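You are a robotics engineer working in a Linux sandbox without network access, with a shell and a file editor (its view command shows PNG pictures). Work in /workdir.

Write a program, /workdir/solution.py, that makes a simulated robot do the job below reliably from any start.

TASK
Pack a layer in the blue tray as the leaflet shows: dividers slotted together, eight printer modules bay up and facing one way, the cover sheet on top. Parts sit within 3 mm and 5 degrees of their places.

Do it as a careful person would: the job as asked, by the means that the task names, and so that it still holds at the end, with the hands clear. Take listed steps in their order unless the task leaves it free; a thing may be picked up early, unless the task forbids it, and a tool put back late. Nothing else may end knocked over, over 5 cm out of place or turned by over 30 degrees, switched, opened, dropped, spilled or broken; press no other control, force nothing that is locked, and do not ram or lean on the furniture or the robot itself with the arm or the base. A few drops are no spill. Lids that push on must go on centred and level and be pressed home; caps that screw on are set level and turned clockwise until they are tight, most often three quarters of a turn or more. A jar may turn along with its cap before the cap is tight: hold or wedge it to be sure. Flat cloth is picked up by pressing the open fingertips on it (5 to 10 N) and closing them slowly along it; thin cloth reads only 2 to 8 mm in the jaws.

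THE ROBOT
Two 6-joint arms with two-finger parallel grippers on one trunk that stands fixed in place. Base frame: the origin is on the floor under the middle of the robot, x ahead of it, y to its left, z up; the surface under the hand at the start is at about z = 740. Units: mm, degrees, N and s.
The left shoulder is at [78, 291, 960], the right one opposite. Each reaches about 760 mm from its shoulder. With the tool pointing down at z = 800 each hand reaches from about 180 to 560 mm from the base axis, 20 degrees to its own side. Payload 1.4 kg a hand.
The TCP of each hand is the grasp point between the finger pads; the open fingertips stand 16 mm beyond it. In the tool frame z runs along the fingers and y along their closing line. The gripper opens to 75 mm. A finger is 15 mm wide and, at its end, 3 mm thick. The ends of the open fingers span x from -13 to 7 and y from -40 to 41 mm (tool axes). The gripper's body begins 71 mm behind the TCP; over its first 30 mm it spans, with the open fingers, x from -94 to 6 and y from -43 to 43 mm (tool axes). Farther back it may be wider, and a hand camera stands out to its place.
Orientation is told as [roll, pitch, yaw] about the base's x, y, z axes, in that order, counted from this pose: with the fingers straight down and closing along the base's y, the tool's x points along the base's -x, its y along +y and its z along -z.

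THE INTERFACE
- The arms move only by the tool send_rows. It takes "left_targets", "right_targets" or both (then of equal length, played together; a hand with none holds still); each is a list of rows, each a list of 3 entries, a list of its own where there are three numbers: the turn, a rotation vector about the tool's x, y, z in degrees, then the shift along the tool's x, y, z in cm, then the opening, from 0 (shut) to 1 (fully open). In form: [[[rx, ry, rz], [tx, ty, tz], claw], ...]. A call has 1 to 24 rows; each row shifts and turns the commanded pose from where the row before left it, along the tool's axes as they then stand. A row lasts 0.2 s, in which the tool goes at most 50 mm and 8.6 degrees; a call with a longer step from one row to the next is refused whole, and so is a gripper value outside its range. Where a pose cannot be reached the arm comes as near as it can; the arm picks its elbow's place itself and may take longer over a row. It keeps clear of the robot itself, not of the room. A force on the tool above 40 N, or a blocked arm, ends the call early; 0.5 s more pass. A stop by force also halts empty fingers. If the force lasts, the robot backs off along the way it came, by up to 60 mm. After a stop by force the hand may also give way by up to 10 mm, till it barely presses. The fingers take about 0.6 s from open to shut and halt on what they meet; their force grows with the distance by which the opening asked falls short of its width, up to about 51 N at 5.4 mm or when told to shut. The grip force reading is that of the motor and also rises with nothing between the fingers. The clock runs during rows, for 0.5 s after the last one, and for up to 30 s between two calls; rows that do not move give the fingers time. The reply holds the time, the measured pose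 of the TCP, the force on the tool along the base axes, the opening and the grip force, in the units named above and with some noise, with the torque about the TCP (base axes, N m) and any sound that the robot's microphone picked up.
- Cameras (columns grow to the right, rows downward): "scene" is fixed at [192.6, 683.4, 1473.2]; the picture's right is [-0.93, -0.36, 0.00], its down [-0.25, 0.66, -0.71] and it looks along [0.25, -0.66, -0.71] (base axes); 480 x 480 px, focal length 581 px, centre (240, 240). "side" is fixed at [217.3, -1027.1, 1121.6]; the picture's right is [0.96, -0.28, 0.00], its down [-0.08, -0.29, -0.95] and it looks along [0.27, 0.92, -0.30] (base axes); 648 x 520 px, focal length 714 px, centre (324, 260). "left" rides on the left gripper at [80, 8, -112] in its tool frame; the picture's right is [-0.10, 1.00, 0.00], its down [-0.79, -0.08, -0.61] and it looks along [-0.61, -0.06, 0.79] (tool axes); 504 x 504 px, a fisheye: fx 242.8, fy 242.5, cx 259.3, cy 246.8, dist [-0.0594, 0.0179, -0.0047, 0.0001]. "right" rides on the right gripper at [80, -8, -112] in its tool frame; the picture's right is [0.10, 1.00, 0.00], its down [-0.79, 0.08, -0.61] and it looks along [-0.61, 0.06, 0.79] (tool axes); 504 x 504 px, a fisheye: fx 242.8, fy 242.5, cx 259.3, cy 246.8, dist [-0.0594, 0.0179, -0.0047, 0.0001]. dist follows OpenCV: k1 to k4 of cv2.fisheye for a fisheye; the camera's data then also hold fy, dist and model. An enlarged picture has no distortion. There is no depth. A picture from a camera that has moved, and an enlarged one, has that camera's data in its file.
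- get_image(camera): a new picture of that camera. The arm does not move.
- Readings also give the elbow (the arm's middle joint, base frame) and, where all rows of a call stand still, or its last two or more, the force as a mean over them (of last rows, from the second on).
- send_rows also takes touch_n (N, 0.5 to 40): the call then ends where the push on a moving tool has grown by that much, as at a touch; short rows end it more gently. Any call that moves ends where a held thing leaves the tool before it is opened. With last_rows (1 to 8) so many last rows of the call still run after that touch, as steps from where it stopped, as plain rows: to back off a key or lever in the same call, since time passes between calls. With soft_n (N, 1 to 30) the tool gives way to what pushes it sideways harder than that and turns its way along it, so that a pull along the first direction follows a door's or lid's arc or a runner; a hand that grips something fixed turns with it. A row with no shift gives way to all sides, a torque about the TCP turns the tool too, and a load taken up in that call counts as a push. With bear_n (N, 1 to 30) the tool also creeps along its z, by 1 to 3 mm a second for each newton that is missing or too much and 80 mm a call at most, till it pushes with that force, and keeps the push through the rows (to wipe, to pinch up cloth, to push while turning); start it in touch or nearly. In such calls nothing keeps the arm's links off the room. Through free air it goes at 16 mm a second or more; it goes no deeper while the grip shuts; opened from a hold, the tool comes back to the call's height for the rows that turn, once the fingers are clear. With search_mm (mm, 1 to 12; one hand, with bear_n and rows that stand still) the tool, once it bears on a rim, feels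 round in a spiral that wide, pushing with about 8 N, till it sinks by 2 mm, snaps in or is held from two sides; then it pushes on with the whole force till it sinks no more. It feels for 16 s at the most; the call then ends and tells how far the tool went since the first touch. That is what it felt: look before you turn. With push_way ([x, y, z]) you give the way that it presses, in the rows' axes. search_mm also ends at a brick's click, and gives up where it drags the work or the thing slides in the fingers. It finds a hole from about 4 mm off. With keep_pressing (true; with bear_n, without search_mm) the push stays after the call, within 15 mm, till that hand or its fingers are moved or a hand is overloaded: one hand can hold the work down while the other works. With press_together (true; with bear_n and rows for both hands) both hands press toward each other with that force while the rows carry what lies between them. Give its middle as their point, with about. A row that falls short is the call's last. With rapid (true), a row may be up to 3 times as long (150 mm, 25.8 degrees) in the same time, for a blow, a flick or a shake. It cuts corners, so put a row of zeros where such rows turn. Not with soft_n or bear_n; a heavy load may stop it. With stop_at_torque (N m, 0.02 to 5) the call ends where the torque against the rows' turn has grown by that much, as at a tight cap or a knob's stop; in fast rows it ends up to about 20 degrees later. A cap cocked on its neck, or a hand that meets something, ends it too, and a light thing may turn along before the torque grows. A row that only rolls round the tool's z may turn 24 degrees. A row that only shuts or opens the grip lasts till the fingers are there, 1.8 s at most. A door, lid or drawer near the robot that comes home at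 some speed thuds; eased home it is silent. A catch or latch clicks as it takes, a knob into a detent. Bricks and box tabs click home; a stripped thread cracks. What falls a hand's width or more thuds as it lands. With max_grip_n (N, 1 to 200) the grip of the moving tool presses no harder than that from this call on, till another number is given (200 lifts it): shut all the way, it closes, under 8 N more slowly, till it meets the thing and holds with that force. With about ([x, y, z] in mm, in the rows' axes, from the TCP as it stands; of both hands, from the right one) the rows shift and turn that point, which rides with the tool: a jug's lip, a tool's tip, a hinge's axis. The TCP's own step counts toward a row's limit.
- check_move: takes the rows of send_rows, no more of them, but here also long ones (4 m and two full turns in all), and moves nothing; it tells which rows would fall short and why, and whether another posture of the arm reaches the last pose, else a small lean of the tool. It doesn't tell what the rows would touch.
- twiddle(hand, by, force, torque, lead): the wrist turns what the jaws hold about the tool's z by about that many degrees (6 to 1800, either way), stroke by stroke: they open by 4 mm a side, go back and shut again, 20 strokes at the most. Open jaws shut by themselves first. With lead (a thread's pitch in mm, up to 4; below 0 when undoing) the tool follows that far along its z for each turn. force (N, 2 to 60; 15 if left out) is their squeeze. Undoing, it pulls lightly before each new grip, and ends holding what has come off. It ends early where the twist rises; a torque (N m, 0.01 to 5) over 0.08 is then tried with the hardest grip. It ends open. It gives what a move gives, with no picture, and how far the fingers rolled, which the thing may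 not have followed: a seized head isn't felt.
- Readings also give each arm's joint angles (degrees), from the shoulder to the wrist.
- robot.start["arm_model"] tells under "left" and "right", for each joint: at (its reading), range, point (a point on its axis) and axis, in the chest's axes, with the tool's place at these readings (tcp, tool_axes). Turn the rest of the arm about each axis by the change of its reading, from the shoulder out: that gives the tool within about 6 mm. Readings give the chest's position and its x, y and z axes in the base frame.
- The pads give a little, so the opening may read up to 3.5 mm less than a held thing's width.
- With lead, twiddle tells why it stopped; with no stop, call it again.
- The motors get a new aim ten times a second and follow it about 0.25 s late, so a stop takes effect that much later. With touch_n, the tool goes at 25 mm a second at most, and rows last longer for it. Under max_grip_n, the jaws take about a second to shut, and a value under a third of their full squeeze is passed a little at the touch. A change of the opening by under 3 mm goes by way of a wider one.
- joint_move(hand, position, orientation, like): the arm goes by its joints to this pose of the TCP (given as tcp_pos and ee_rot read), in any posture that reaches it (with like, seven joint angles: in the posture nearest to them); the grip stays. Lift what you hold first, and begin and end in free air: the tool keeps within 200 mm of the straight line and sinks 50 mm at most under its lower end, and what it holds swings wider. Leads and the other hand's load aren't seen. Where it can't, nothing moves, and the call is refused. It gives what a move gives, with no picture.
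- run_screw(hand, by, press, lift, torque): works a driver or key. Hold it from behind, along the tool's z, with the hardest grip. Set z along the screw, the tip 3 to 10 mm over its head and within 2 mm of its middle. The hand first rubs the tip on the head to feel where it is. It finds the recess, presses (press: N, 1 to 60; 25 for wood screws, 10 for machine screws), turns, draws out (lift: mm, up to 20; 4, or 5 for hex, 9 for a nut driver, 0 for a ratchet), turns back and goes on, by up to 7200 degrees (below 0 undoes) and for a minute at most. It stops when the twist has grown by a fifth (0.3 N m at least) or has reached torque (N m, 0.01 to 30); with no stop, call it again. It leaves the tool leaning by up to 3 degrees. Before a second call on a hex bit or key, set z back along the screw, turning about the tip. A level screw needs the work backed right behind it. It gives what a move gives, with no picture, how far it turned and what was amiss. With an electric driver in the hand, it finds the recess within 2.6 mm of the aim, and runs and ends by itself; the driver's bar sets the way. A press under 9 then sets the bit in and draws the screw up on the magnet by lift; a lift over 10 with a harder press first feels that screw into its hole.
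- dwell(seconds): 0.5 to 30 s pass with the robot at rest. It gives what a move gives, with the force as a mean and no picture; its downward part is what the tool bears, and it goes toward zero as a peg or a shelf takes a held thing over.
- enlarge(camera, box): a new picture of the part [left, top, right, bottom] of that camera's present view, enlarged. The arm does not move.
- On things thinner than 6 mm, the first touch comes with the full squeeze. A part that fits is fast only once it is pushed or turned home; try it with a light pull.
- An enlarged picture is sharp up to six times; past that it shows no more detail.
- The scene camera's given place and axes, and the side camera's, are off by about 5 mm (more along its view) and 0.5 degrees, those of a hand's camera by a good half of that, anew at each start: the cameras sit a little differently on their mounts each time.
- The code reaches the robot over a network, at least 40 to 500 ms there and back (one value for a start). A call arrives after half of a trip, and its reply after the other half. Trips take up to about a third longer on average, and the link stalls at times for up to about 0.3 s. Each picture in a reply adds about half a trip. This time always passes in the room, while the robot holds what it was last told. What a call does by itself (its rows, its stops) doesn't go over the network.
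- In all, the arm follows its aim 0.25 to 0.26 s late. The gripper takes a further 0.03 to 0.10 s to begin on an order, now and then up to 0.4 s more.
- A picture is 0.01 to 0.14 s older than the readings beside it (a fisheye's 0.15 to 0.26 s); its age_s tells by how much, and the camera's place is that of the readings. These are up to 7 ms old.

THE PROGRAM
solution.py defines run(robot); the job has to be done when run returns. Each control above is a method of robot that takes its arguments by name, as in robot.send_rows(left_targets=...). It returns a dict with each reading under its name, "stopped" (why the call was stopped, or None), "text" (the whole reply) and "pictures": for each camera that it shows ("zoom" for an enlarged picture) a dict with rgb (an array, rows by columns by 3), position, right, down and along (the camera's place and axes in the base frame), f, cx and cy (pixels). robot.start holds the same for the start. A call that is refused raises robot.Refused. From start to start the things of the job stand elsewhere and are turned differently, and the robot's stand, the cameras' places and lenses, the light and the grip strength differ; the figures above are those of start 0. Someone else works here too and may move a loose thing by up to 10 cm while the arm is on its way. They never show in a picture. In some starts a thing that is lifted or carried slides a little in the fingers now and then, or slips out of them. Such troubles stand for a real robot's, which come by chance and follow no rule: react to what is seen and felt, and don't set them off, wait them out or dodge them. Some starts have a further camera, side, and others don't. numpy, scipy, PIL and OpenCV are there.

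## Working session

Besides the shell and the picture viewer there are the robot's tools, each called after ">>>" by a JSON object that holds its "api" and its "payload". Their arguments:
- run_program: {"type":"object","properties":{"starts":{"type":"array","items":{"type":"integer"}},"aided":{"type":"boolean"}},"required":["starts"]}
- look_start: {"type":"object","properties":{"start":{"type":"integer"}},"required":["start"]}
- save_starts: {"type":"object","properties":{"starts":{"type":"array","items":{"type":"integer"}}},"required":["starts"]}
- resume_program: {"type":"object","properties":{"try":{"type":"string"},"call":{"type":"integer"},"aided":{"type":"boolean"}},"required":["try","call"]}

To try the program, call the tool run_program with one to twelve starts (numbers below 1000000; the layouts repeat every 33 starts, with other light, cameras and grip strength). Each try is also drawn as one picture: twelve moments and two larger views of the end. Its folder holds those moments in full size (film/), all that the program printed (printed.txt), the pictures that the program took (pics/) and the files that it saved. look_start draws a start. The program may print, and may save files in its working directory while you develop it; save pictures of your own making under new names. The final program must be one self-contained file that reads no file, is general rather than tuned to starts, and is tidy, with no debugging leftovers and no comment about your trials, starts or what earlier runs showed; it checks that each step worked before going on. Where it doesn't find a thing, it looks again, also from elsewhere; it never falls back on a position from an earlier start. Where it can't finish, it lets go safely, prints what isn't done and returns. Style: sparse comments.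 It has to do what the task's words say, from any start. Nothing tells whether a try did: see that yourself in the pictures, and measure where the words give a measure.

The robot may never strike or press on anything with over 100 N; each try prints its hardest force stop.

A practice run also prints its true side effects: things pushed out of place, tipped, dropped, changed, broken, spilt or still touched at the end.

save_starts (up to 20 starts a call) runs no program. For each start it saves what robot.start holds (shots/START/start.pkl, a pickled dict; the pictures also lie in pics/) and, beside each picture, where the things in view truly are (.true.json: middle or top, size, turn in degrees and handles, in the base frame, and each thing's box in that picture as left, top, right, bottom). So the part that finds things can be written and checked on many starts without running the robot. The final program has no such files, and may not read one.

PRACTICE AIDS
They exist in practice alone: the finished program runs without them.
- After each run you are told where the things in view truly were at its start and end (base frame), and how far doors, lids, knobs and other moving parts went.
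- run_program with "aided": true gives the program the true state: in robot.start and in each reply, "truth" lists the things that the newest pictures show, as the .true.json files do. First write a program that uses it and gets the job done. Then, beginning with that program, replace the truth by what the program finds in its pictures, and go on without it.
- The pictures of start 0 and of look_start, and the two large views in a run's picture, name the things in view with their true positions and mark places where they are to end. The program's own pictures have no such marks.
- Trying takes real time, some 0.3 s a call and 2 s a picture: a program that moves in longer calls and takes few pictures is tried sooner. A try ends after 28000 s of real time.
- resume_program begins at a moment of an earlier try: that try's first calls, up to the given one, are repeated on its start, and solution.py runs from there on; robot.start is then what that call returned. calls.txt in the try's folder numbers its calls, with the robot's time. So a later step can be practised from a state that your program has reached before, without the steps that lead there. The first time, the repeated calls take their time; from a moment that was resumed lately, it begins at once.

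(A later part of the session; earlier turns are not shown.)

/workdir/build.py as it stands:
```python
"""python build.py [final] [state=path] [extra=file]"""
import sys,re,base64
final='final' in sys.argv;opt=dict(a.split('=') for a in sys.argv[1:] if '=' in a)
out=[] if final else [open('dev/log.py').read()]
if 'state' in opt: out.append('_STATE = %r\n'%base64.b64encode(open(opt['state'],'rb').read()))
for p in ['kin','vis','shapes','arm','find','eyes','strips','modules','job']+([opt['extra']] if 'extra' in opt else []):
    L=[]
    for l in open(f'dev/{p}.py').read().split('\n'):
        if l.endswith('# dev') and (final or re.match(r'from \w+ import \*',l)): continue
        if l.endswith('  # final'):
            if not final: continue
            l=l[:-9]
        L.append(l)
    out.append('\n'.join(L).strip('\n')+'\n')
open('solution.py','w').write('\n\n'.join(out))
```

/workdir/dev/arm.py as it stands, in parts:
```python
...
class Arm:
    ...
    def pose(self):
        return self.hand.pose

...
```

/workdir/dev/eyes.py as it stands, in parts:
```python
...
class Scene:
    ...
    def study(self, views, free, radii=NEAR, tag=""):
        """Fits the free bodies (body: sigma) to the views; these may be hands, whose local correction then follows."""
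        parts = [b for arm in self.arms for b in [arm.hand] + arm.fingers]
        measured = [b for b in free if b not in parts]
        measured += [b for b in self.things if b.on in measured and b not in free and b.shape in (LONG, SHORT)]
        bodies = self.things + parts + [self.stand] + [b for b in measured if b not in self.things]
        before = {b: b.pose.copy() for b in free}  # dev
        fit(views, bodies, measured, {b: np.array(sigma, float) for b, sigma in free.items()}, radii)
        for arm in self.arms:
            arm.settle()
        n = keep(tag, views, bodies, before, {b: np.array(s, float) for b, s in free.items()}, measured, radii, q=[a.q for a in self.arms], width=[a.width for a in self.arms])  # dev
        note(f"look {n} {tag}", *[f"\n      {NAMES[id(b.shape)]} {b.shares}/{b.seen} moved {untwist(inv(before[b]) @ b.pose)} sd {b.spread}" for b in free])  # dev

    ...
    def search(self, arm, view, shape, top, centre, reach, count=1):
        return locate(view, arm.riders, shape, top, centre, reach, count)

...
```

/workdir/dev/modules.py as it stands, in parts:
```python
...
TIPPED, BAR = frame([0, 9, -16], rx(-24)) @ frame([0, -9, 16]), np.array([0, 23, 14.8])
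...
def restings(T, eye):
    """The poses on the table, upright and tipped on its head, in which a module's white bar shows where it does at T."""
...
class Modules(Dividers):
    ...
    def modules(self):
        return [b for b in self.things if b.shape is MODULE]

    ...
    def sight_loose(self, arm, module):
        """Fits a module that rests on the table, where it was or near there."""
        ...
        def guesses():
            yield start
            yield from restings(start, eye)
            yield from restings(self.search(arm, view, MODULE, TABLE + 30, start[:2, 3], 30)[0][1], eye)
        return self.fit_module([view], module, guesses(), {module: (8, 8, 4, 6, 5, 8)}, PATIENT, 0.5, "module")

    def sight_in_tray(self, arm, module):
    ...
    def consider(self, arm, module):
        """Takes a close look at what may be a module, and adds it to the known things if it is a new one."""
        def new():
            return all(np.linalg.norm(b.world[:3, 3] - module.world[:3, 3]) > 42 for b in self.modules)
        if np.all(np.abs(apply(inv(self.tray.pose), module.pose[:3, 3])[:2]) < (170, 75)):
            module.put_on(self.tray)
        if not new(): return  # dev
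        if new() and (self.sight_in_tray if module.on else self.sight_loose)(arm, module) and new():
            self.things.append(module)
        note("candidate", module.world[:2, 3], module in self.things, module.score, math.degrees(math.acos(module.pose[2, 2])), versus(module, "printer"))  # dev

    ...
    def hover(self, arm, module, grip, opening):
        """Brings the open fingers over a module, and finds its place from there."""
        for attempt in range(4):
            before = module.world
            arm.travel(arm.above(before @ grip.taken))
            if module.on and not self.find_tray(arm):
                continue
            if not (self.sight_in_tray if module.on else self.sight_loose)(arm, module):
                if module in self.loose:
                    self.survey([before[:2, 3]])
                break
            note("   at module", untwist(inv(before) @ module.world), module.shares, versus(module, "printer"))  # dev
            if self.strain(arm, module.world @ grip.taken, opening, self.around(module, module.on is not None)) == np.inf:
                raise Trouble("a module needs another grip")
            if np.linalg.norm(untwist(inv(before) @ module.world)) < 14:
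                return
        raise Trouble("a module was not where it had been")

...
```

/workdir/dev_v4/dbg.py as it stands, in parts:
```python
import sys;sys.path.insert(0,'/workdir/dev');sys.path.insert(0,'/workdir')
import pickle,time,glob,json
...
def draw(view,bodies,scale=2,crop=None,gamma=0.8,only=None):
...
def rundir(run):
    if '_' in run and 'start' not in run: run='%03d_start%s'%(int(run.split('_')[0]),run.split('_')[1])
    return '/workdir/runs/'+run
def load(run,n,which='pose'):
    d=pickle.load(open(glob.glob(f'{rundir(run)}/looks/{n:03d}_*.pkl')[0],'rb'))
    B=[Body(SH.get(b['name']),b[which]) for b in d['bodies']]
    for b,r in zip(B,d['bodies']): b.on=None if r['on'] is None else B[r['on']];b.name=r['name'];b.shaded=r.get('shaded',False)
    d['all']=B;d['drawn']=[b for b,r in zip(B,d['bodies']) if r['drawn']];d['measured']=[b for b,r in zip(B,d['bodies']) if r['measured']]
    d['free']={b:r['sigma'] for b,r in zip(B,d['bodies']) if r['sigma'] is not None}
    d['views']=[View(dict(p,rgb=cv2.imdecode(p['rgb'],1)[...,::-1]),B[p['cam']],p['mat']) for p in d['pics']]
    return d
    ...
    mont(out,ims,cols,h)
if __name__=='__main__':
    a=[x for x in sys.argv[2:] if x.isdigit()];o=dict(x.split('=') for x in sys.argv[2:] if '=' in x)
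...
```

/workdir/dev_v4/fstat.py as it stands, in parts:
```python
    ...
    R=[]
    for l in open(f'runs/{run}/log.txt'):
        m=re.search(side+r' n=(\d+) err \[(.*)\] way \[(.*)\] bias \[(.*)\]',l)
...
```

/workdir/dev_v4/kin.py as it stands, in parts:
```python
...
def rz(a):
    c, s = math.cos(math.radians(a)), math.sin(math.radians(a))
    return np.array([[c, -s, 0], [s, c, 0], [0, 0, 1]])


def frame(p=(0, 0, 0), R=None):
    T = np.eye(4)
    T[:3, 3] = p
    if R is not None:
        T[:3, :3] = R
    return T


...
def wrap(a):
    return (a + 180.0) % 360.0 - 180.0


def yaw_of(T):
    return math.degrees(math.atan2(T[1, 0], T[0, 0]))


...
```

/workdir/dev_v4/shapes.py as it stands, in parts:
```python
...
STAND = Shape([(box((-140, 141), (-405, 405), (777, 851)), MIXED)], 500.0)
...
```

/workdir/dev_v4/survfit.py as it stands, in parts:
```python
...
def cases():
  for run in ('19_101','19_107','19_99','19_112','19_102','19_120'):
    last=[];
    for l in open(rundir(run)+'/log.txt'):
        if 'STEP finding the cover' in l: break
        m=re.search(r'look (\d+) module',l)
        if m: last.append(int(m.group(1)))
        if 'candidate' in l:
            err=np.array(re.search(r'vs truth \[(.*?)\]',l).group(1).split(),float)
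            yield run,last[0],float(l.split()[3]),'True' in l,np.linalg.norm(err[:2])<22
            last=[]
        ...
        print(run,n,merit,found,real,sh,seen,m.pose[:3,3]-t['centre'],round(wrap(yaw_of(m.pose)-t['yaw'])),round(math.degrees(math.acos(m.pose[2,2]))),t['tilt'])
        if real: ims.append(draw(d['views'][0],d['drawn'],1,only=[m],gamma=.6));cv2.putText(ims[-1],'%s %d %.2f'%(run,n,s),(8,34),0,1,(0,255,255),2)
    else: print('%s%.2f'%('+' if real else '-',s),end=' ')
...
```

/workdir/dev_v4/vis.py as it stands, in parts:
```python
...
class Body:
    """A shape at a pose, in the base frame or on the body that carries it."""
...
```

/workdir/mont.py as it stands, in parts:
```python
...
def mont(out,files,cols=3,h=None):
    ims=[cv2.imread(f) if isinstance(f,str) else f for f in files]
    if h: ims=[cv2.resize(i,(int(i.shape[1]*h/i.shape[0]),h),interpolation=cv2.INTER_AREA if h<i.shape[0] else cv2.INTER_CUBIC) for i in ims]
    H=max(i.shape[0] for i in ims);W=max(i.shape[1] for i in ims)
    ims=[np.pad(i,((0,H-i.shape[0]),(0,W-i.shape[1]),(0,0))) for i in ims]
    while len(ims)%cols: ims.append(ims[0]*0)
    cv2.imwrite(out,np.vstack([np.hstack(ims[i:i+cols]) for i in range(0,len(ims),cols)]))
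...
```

```bash
cd /workdir && cat > dev/loosefit.py <<'E'
import sys;sys.path.insert(0,'/workdir/dev')
from dbg import *
from modules import *
import eyes,modules,log,re,os
eyes.keep=lambda *a,**k:0;eyes.note=modules.note=lambda *a:None
class A:
    def __init__(s,d):
        s.v=d['views'][0];s.camera=s.v.camera;s.hand=s.camera.on;s.fingers=[b for b in d['all'] if b.on is s.hand and b.name in('FM','FP')];s.riders=[s.hand]+s.fingers
    def picture(s,*a): return s.v
    def settle(s): pass
def stub(d):
    S=object.__new__(Modules);a=A(d);S.arms=[a];S.stand=Body(STAND,np.eye(4));m=d['measured'][0]
    S.things=[b for b in d['drawn'] if b.name in('TRAY','COVER','RACK','LONG','SHORT')];return S,a,m
def cases(run,stop):
    last=[]
    for l in open(rundir(run)+'/log.txt'):
        m=re.search(r'look (\d+) module',l)
        if m: last.append(int(m.group(1)))
        if 'candidate' in l or 'at module' in l:
            err=np.array(re.search(r'vs truth \[(.*?)\]',l).group(1).split(),float)
            if last and ('at module' in l or float(l.split()[3])>.72): yield last[0],'at module' in l,np.linalg.norm(err[:2])<22
            last=[]
        if 'MOVE' in l: last=[]
if __name__=='__main__':
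  ims=[];R=[];t0=time.time()
  for run in sys.argv[1:]:
    cs=list(cases(run,0));cs=[c for c in cs if not c[1]][:22]+[c for c in cs if c[1]][:14]
    for n,at,real in cs:
        d=load(run,n,'before');S,a,m=stub(d)
        if m.on: continue
        ok=S.sight_loose(a,m);t=min((t for t in d['truth'] if 'printer' in t['name']),key=lambda t:np.linalg.norm(t['centre']-m.pose[:3,3]))
        e=m.pose[:3,3]-t['centre'];tilt=math.degrees(math.acos(m.pose[2,2]));R.append((at,real,ok,m.score,*e))
        if ok!=real or ok and (m.score<.7 or abs(tilt-t['tilt'])>5):
            print(run,n,'at' if at else '',real,ok,m.shares,m.seen,e,round(wrap(yaw_of(m.pose)-t['yaw'])),round(tilt),t['tilt'],t['centre'])
            ims.append(draw(d['views'][0],[m,S.stand]+S.things,1,only=[m],gamma=.6));cv2.putText(ims[-1],'%s %d %.2f'%(run,n,m.score),(8,34),0,1,(0,255,255),2)
  R=np.array(R);print(len(R),time.time()-t0)
  for at in(0,1): k=(R[:,0]==at)&(R[:,2]==1);print(k.sum(),np.percentile(R[k,3:],[5,50,95],axis=0))
  mont('m%s.png'%sys.argv[1],ims[:12],4,480)
E
(python dev/loosefit.py 19_99 19_101 19_102 > /tmp/a.txt 2>&1 &  python dev/loosefit.py 19_107 19_112 19_120 > /tmp/b.txt 2>&1; wait); cat /tmp/a.txt /tmp/b.txt
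```

```text
Traceback (most recent call last):
  File "/workdir/dev/loosefit.py", line 31, in <module>
    ok=S.sight_loose(a,m);t=min((t for t in d['truth'] if 'printer' in t['name']),key=lambda t:np.linalg.norm(t['centre']-m.pose[:3,3]))
  File "/workdir/dev/modules.py", line 100, in sight_loose
    return self.fit_module([view], module, guesses(), {module: (8, 8, 4, 6, 5, 8)}, PATIENT, 0.5, "module")
           ~~~~~~~~~~~~~~~^^^^^^^^^^^^^^^^^^^^^^^^^^^^^^^^^^^^^^^^^^^^^^^^^^^^^^^^^^^^^^^^^^^^^^^^^^^^^^^^^
  File "/workdir/dev/modules.py", line 86, in fit_module
    if not self.choose(views, module, guesses, free, radii, 0.7 * least, 0.8, tag):
           ~~~~~~~~~~~^^^^^^^^^^^^^^^^^^^^^^^^^^^^^^^^^^^^^^^^^^^^^^^^^^^^^^^^^^^^
  File "/workdir/dev/eyes.py", line 63, in choose
    self.study(views, free, radii, tag)
    ~~~~~~~~~~^^^^^^^^^^^^^^^^^^^^^^^^^
  File "/workdir/dev/eyes.py", line 54, in study
    n = keep(tag, views, bodies, before, {b: np.array(s, float) for b, s in free.items()}, measured, radii, q=[a.q for a in self.arms], width=[a.width for a in self.arms])  # dev
                                                                                                               ^^^
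AttributeError: 'A' object has no attribute 'q'
Traceback (most recent call last):
  File "/workdir/dev/loosefit.py", line 31, in <module>
    ok=S.sight_loose(a,m);t=min((t for t in d['truth'] if 'printer' in t['name']),key=lambda t:np.linalg.norm(t['centre']-m.pose[:3,3]))
  File "/workdir/dev/modules.py", line 100, in sight_loose
    return self.fit_module([view], module, guesses(), {module: (8, 8, 4, 6, 5, 8)}, PATIENT, 0.5, "module")
           ~~~~~~~~~~~~~~~^^^^^^^^^^^^^^^^^^^^^^^^^^^^^^^^^^^^^^^^^^^^^^^^^^^^^^^^^^^^^^^^^^^^^^^^^^^^^^^^^
  File "/workdir/dev/modules.py", line 86, in fit_module
    if not self.choose(views, module, guesses, free, radii, 0.7 * least, 0.8, tag):
           ~~~~~~~~~~~^^^^^^^^^^^^^^^^^^^^^^^^^^^^^^^^^^^^^^^^^^^^^^^^^^^^^^^^^^^^
  File "/workdir/dev/eyes.py", line 63, in choose
    self.study(views, free, radii, tag)
    ~~~~~~~~~~^^^^^^^^^^^^^^^^^^^^^^^^^
  File "/workdir/dev/eyes.py", line 54, in study
    n = keep(tag, views, bodies, before, {b: np.array(s, float) for b, s in free.items()}, measured, radii, q=[a.q for a in self.arms], width=[a.width for a in self.arms])  # dev
                                                                                                               ^^^
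AttributeError: 'A' object has no attribute 'q'
```

```bash
cd /workdir && sed -i 's/^class A:/class A:\n    q=width=0/' dev/loosefit.py && (python dev/loosefit.py 19_99 19_101 19_102 > /tmp/a.txt 2>&1 &  python dev/loosefit.py 19_107 19_112 19_120 > /tmp/b.txt 2>&1; wait); cat /tmp/a.txt /tmp/b.txt
```

```text
19_99 32  False True [0.98 0.97 0.98] 178 [-0.12 -2.39  1.21] -1 0 0 [733.0, 141.0, 756.0]
19_99 201  False True [0.98 0.97 0.98] 178 [-0.42 -2.27  0.53] 0 0 0 [733.0, 141.0, 756.0]
19_99 1405 at True True [0.67 0.66 0.68] 142 [-4.78 -0.25  6.04] -1 9 0 [536.0, -266.0, 760.0]
19_99 3137 at True True [0.67 0.82 0.86] 163 [-2.08 -2.81  4.39] 3 3 0 [512.0, -19.0, 760.0]
19_101 22  True True [0.6  0.86 0.88] 166 [ 2.04  1.69 -2.47] -2 2 0 [325.0, -36.0, 759.0]
19_101 25  True True [0.66 0.71 0.72] 167 [ 5.08  6.01 -0.43] 0 4 0 [186.0, 76.0, 759.0]
19_101 38  False True [0.71 0.86 0.88] 171 [ 2.09  2.59 -1.56] -1 2 0 [325.0, -36.0, 759.0]
19_101 84  True True [0.61 0.67 0.7 ] 181 [ 4.72  5.41 -0.86] -1 1 0 [186.0, 76.0, 759.0]
19_101 90  False True [0.93 0.92 0.93] 175 [2.11 3.65 0.22] -1 1 0 [325.0, -36.0, 759.0]
19_101 1727 at True True [0.65 0.85 0.84] 162 [ 2.01 -1.75  5.83] -2 6 0 [428.0, -49.0, 760.0]
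19_101 2589 at True True [0.6  0.59 0.66] 128 [ 8.84  4.59 -0.67] 7 16 0 [359.0, -210.0, 760.0]
98 48.60230731964111
45 [[  0.67  -0.18 -14.55  -5.73]
 [  0.92   2.84  -0.15  -0.63]
 [  0.98  15.54   4.64   3.27]]
33 [[ 0.65 -4.25 -4.99 -3.04]
 [ 0.87  6.54 -0.97  3.62]
 [ 0.97 15.37  3.73  7.18]]
19_107 268  True True [0.81 0.69 0.78] 153 [-1.36  4.17 -0.13] 0 1 0 [263.0, -98.0, 756.0]
19_107 292  False True [0.94 0.98 0.97] 185 [-11.34  10.39  -3.91] 1 0 0 [661.0, 89.0, 756.0]
19_112 28  False True [0.86 0.97 0.92] 184 [ 4.78 -2.34 -2.39] -1 0 0 [758.0, 164.0, 756.0]
19_112 64  True True [0.86 0.91 0.63] 171 [3.38 1.8  2.02] -1 18 26 [225.0, 261.0, 758.0]
19_112 72  False True [0.97 0.97 0.98] 183 [ 3.61 -2.68 -3.86] -1 0 0 [473.0, 122.0, 759.0]
19_112 207  False True [0.87 0.97 0.93] 184 [ 3.86 -3.12 -2.77] -1 0 0 [758.0, 164.0, 756.0]
19_112 1277 at True True [0.72 0.85 0.91] 140 [10.12 -1.66  0.48] 3 5 0 [518.0, 6.0, 760.0]
19_112 1280 at True True [0.56 0.67 0.65] 182 [ 7.79 -3.41  6.47] 2 10 0 [518.0, 6.0, 760.0]
19_120 55  False True [0.52 0.52 0.69] 70 [-29.84 -10.38   3.2 ] -171 28 0 [513.0, 190.0, 759.0]
19_120 70  False True [0.52 0.52 0.5 ] 171 [37.42  4.6  -0.35] 178 3 0 [405.0, 184.0, 759.0]
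19_120 73  False True [0.96 0.97 0.94] 159 [-12.79   6.75   3.35] 1 0 0 [367.0, 394.0, 756.0]
93 39.79440760612488
48 [[  0.7  -13.35  -2.56  -4.83]
 [  0.9   -5.97   6.76  -1.79]
 [  0.97   7.3    9.4    3.33]]
28 [[  0.75 -14.75  -1.56  -4.6 ]
 [  0.88  -0.22   4.84   2.51]
 [  0.96  10.12   9.22   4.81]]
```

View /workdir/m19_107.png

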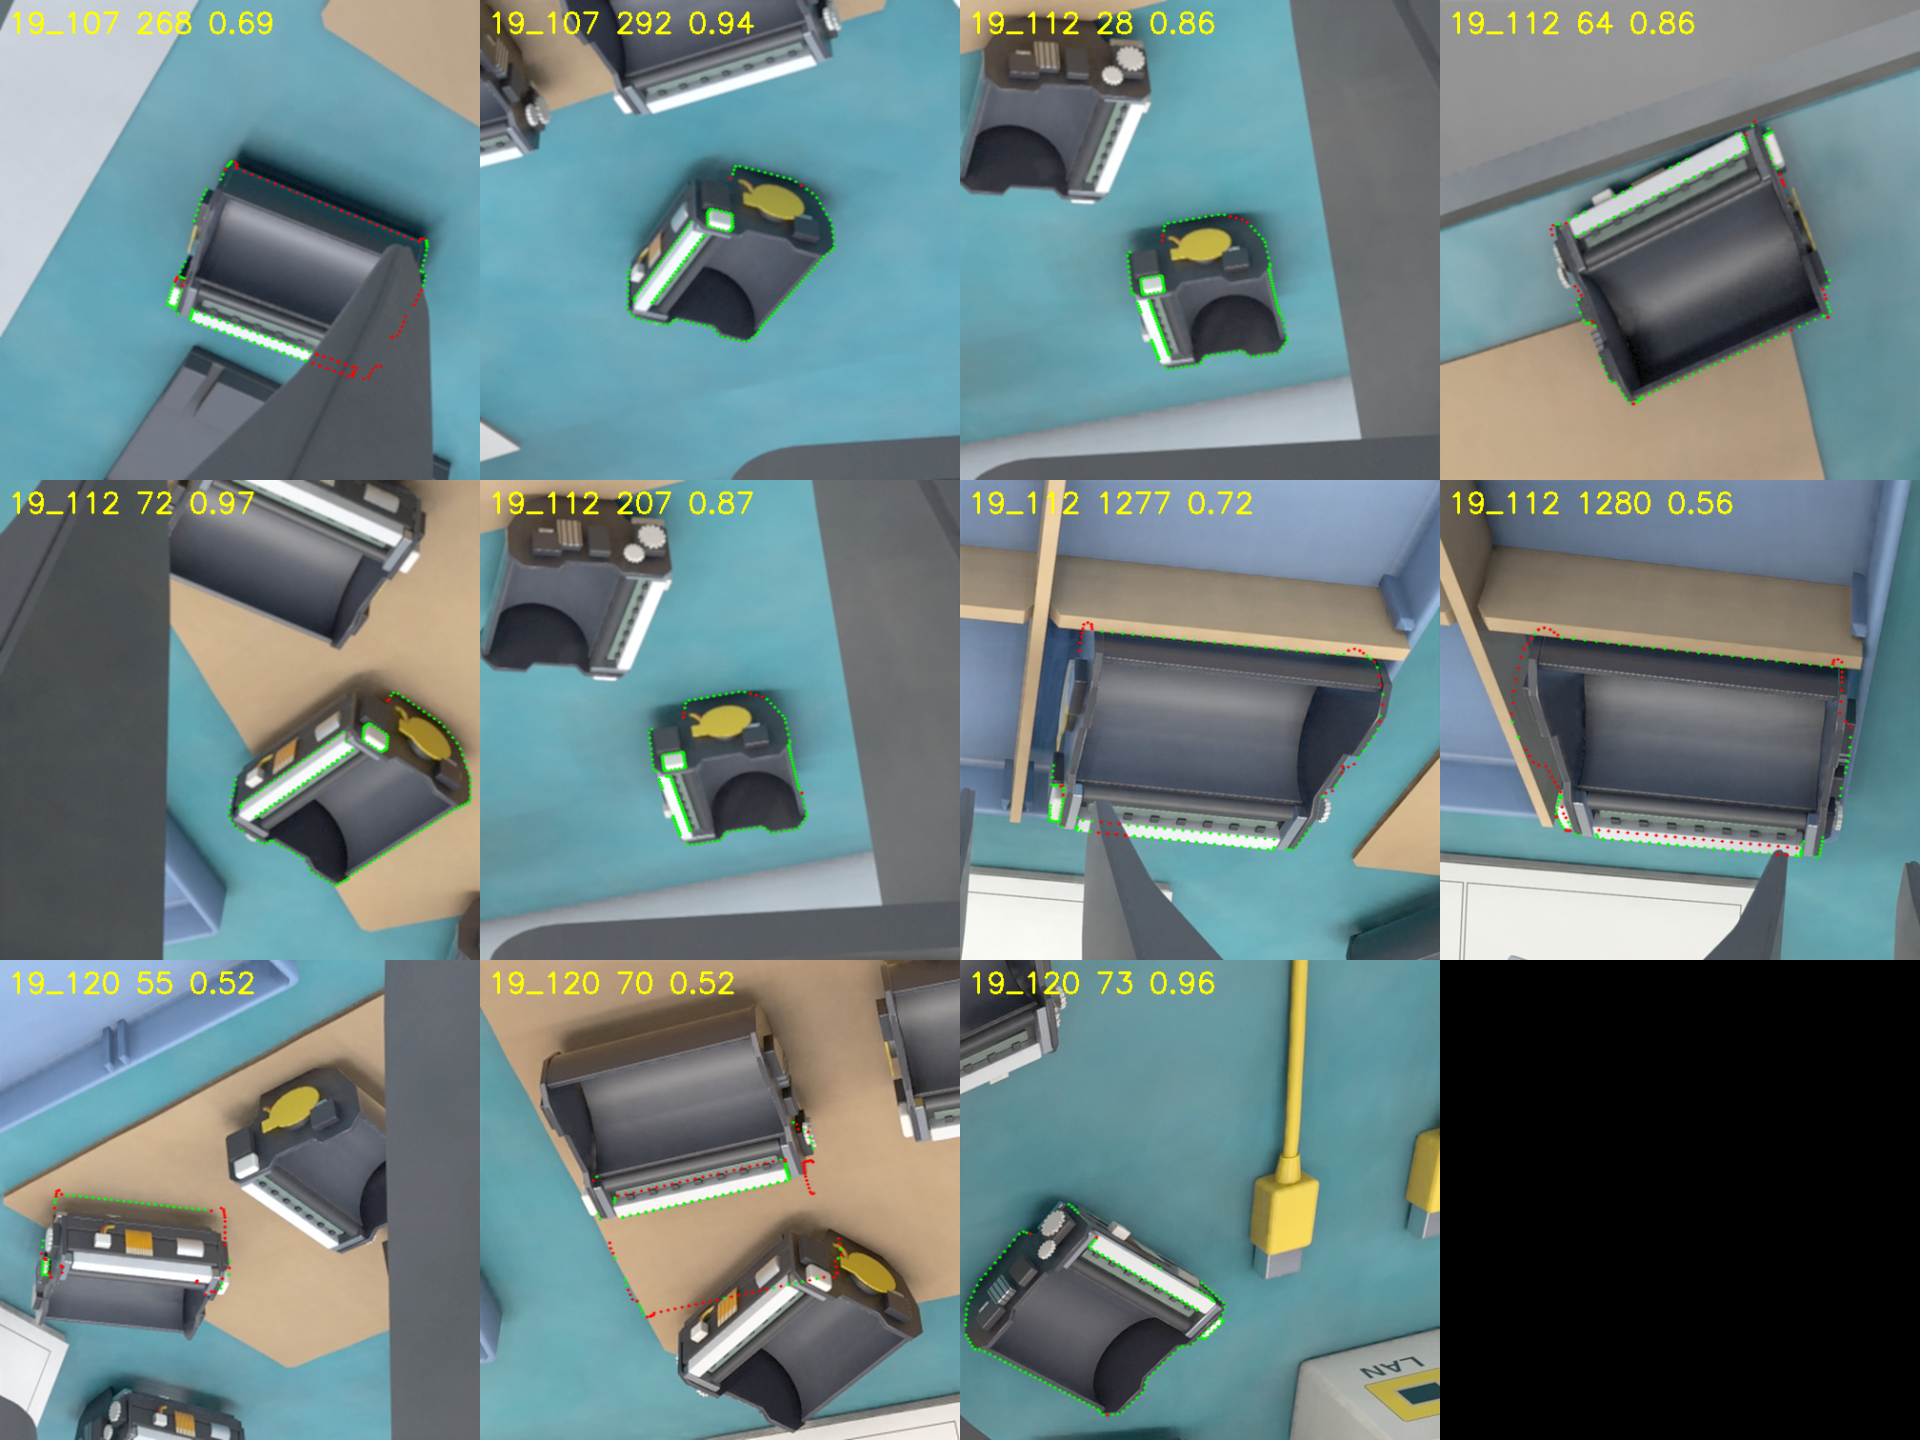

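```bash
cd /workdir && python - <<'E'
p='dev/modules.py';s=open(p).read()
s=s.replace('''start[:2, 3], 30)[0][1], eye)
''','''start[:2, 3], 30)[0][1], eye)
            yield from restings(start @ frame(BAR, rz(180)) @ frame(-BAR), eye)
''')
s=s.replace('PATIENT, 0.5, "module")','PATIENT, 0.56, "module")')
open(p,'w').write(s)
E
python dev/loosefit.py 19_120; python build.py
```

```text
19_120 55  False True [0.95 0.97 0.98] 170 [-11.96   5.95  -1.09] 1 1 0 [405.0, 184.0, 759.0]
19_120 70  False True [0.8  0.97 0.97] 191 [-12.06   7.26   2.3 ] 0 0 0 [405.0, 184.0, 759.0]
19_120 73  False True [0.96 0.97 0.94] 159 [-12.79   6.75   3.35] 1 0 0 [367.0, 394.0, 756.0]
25 16.08195209503174
12 [[  0.77 -13.99   6.39  -0.7 ]
 [  0.92 -12.43   7.48   1.97]
 [  0.97 -10.19   8.72   3.37]]
3 [[  0.82 -17.34   3.59   0.99]
 [  0.9  -15.88   6.25   2.78]
 [  0.93 -12.97   9.51   3.28]]
```

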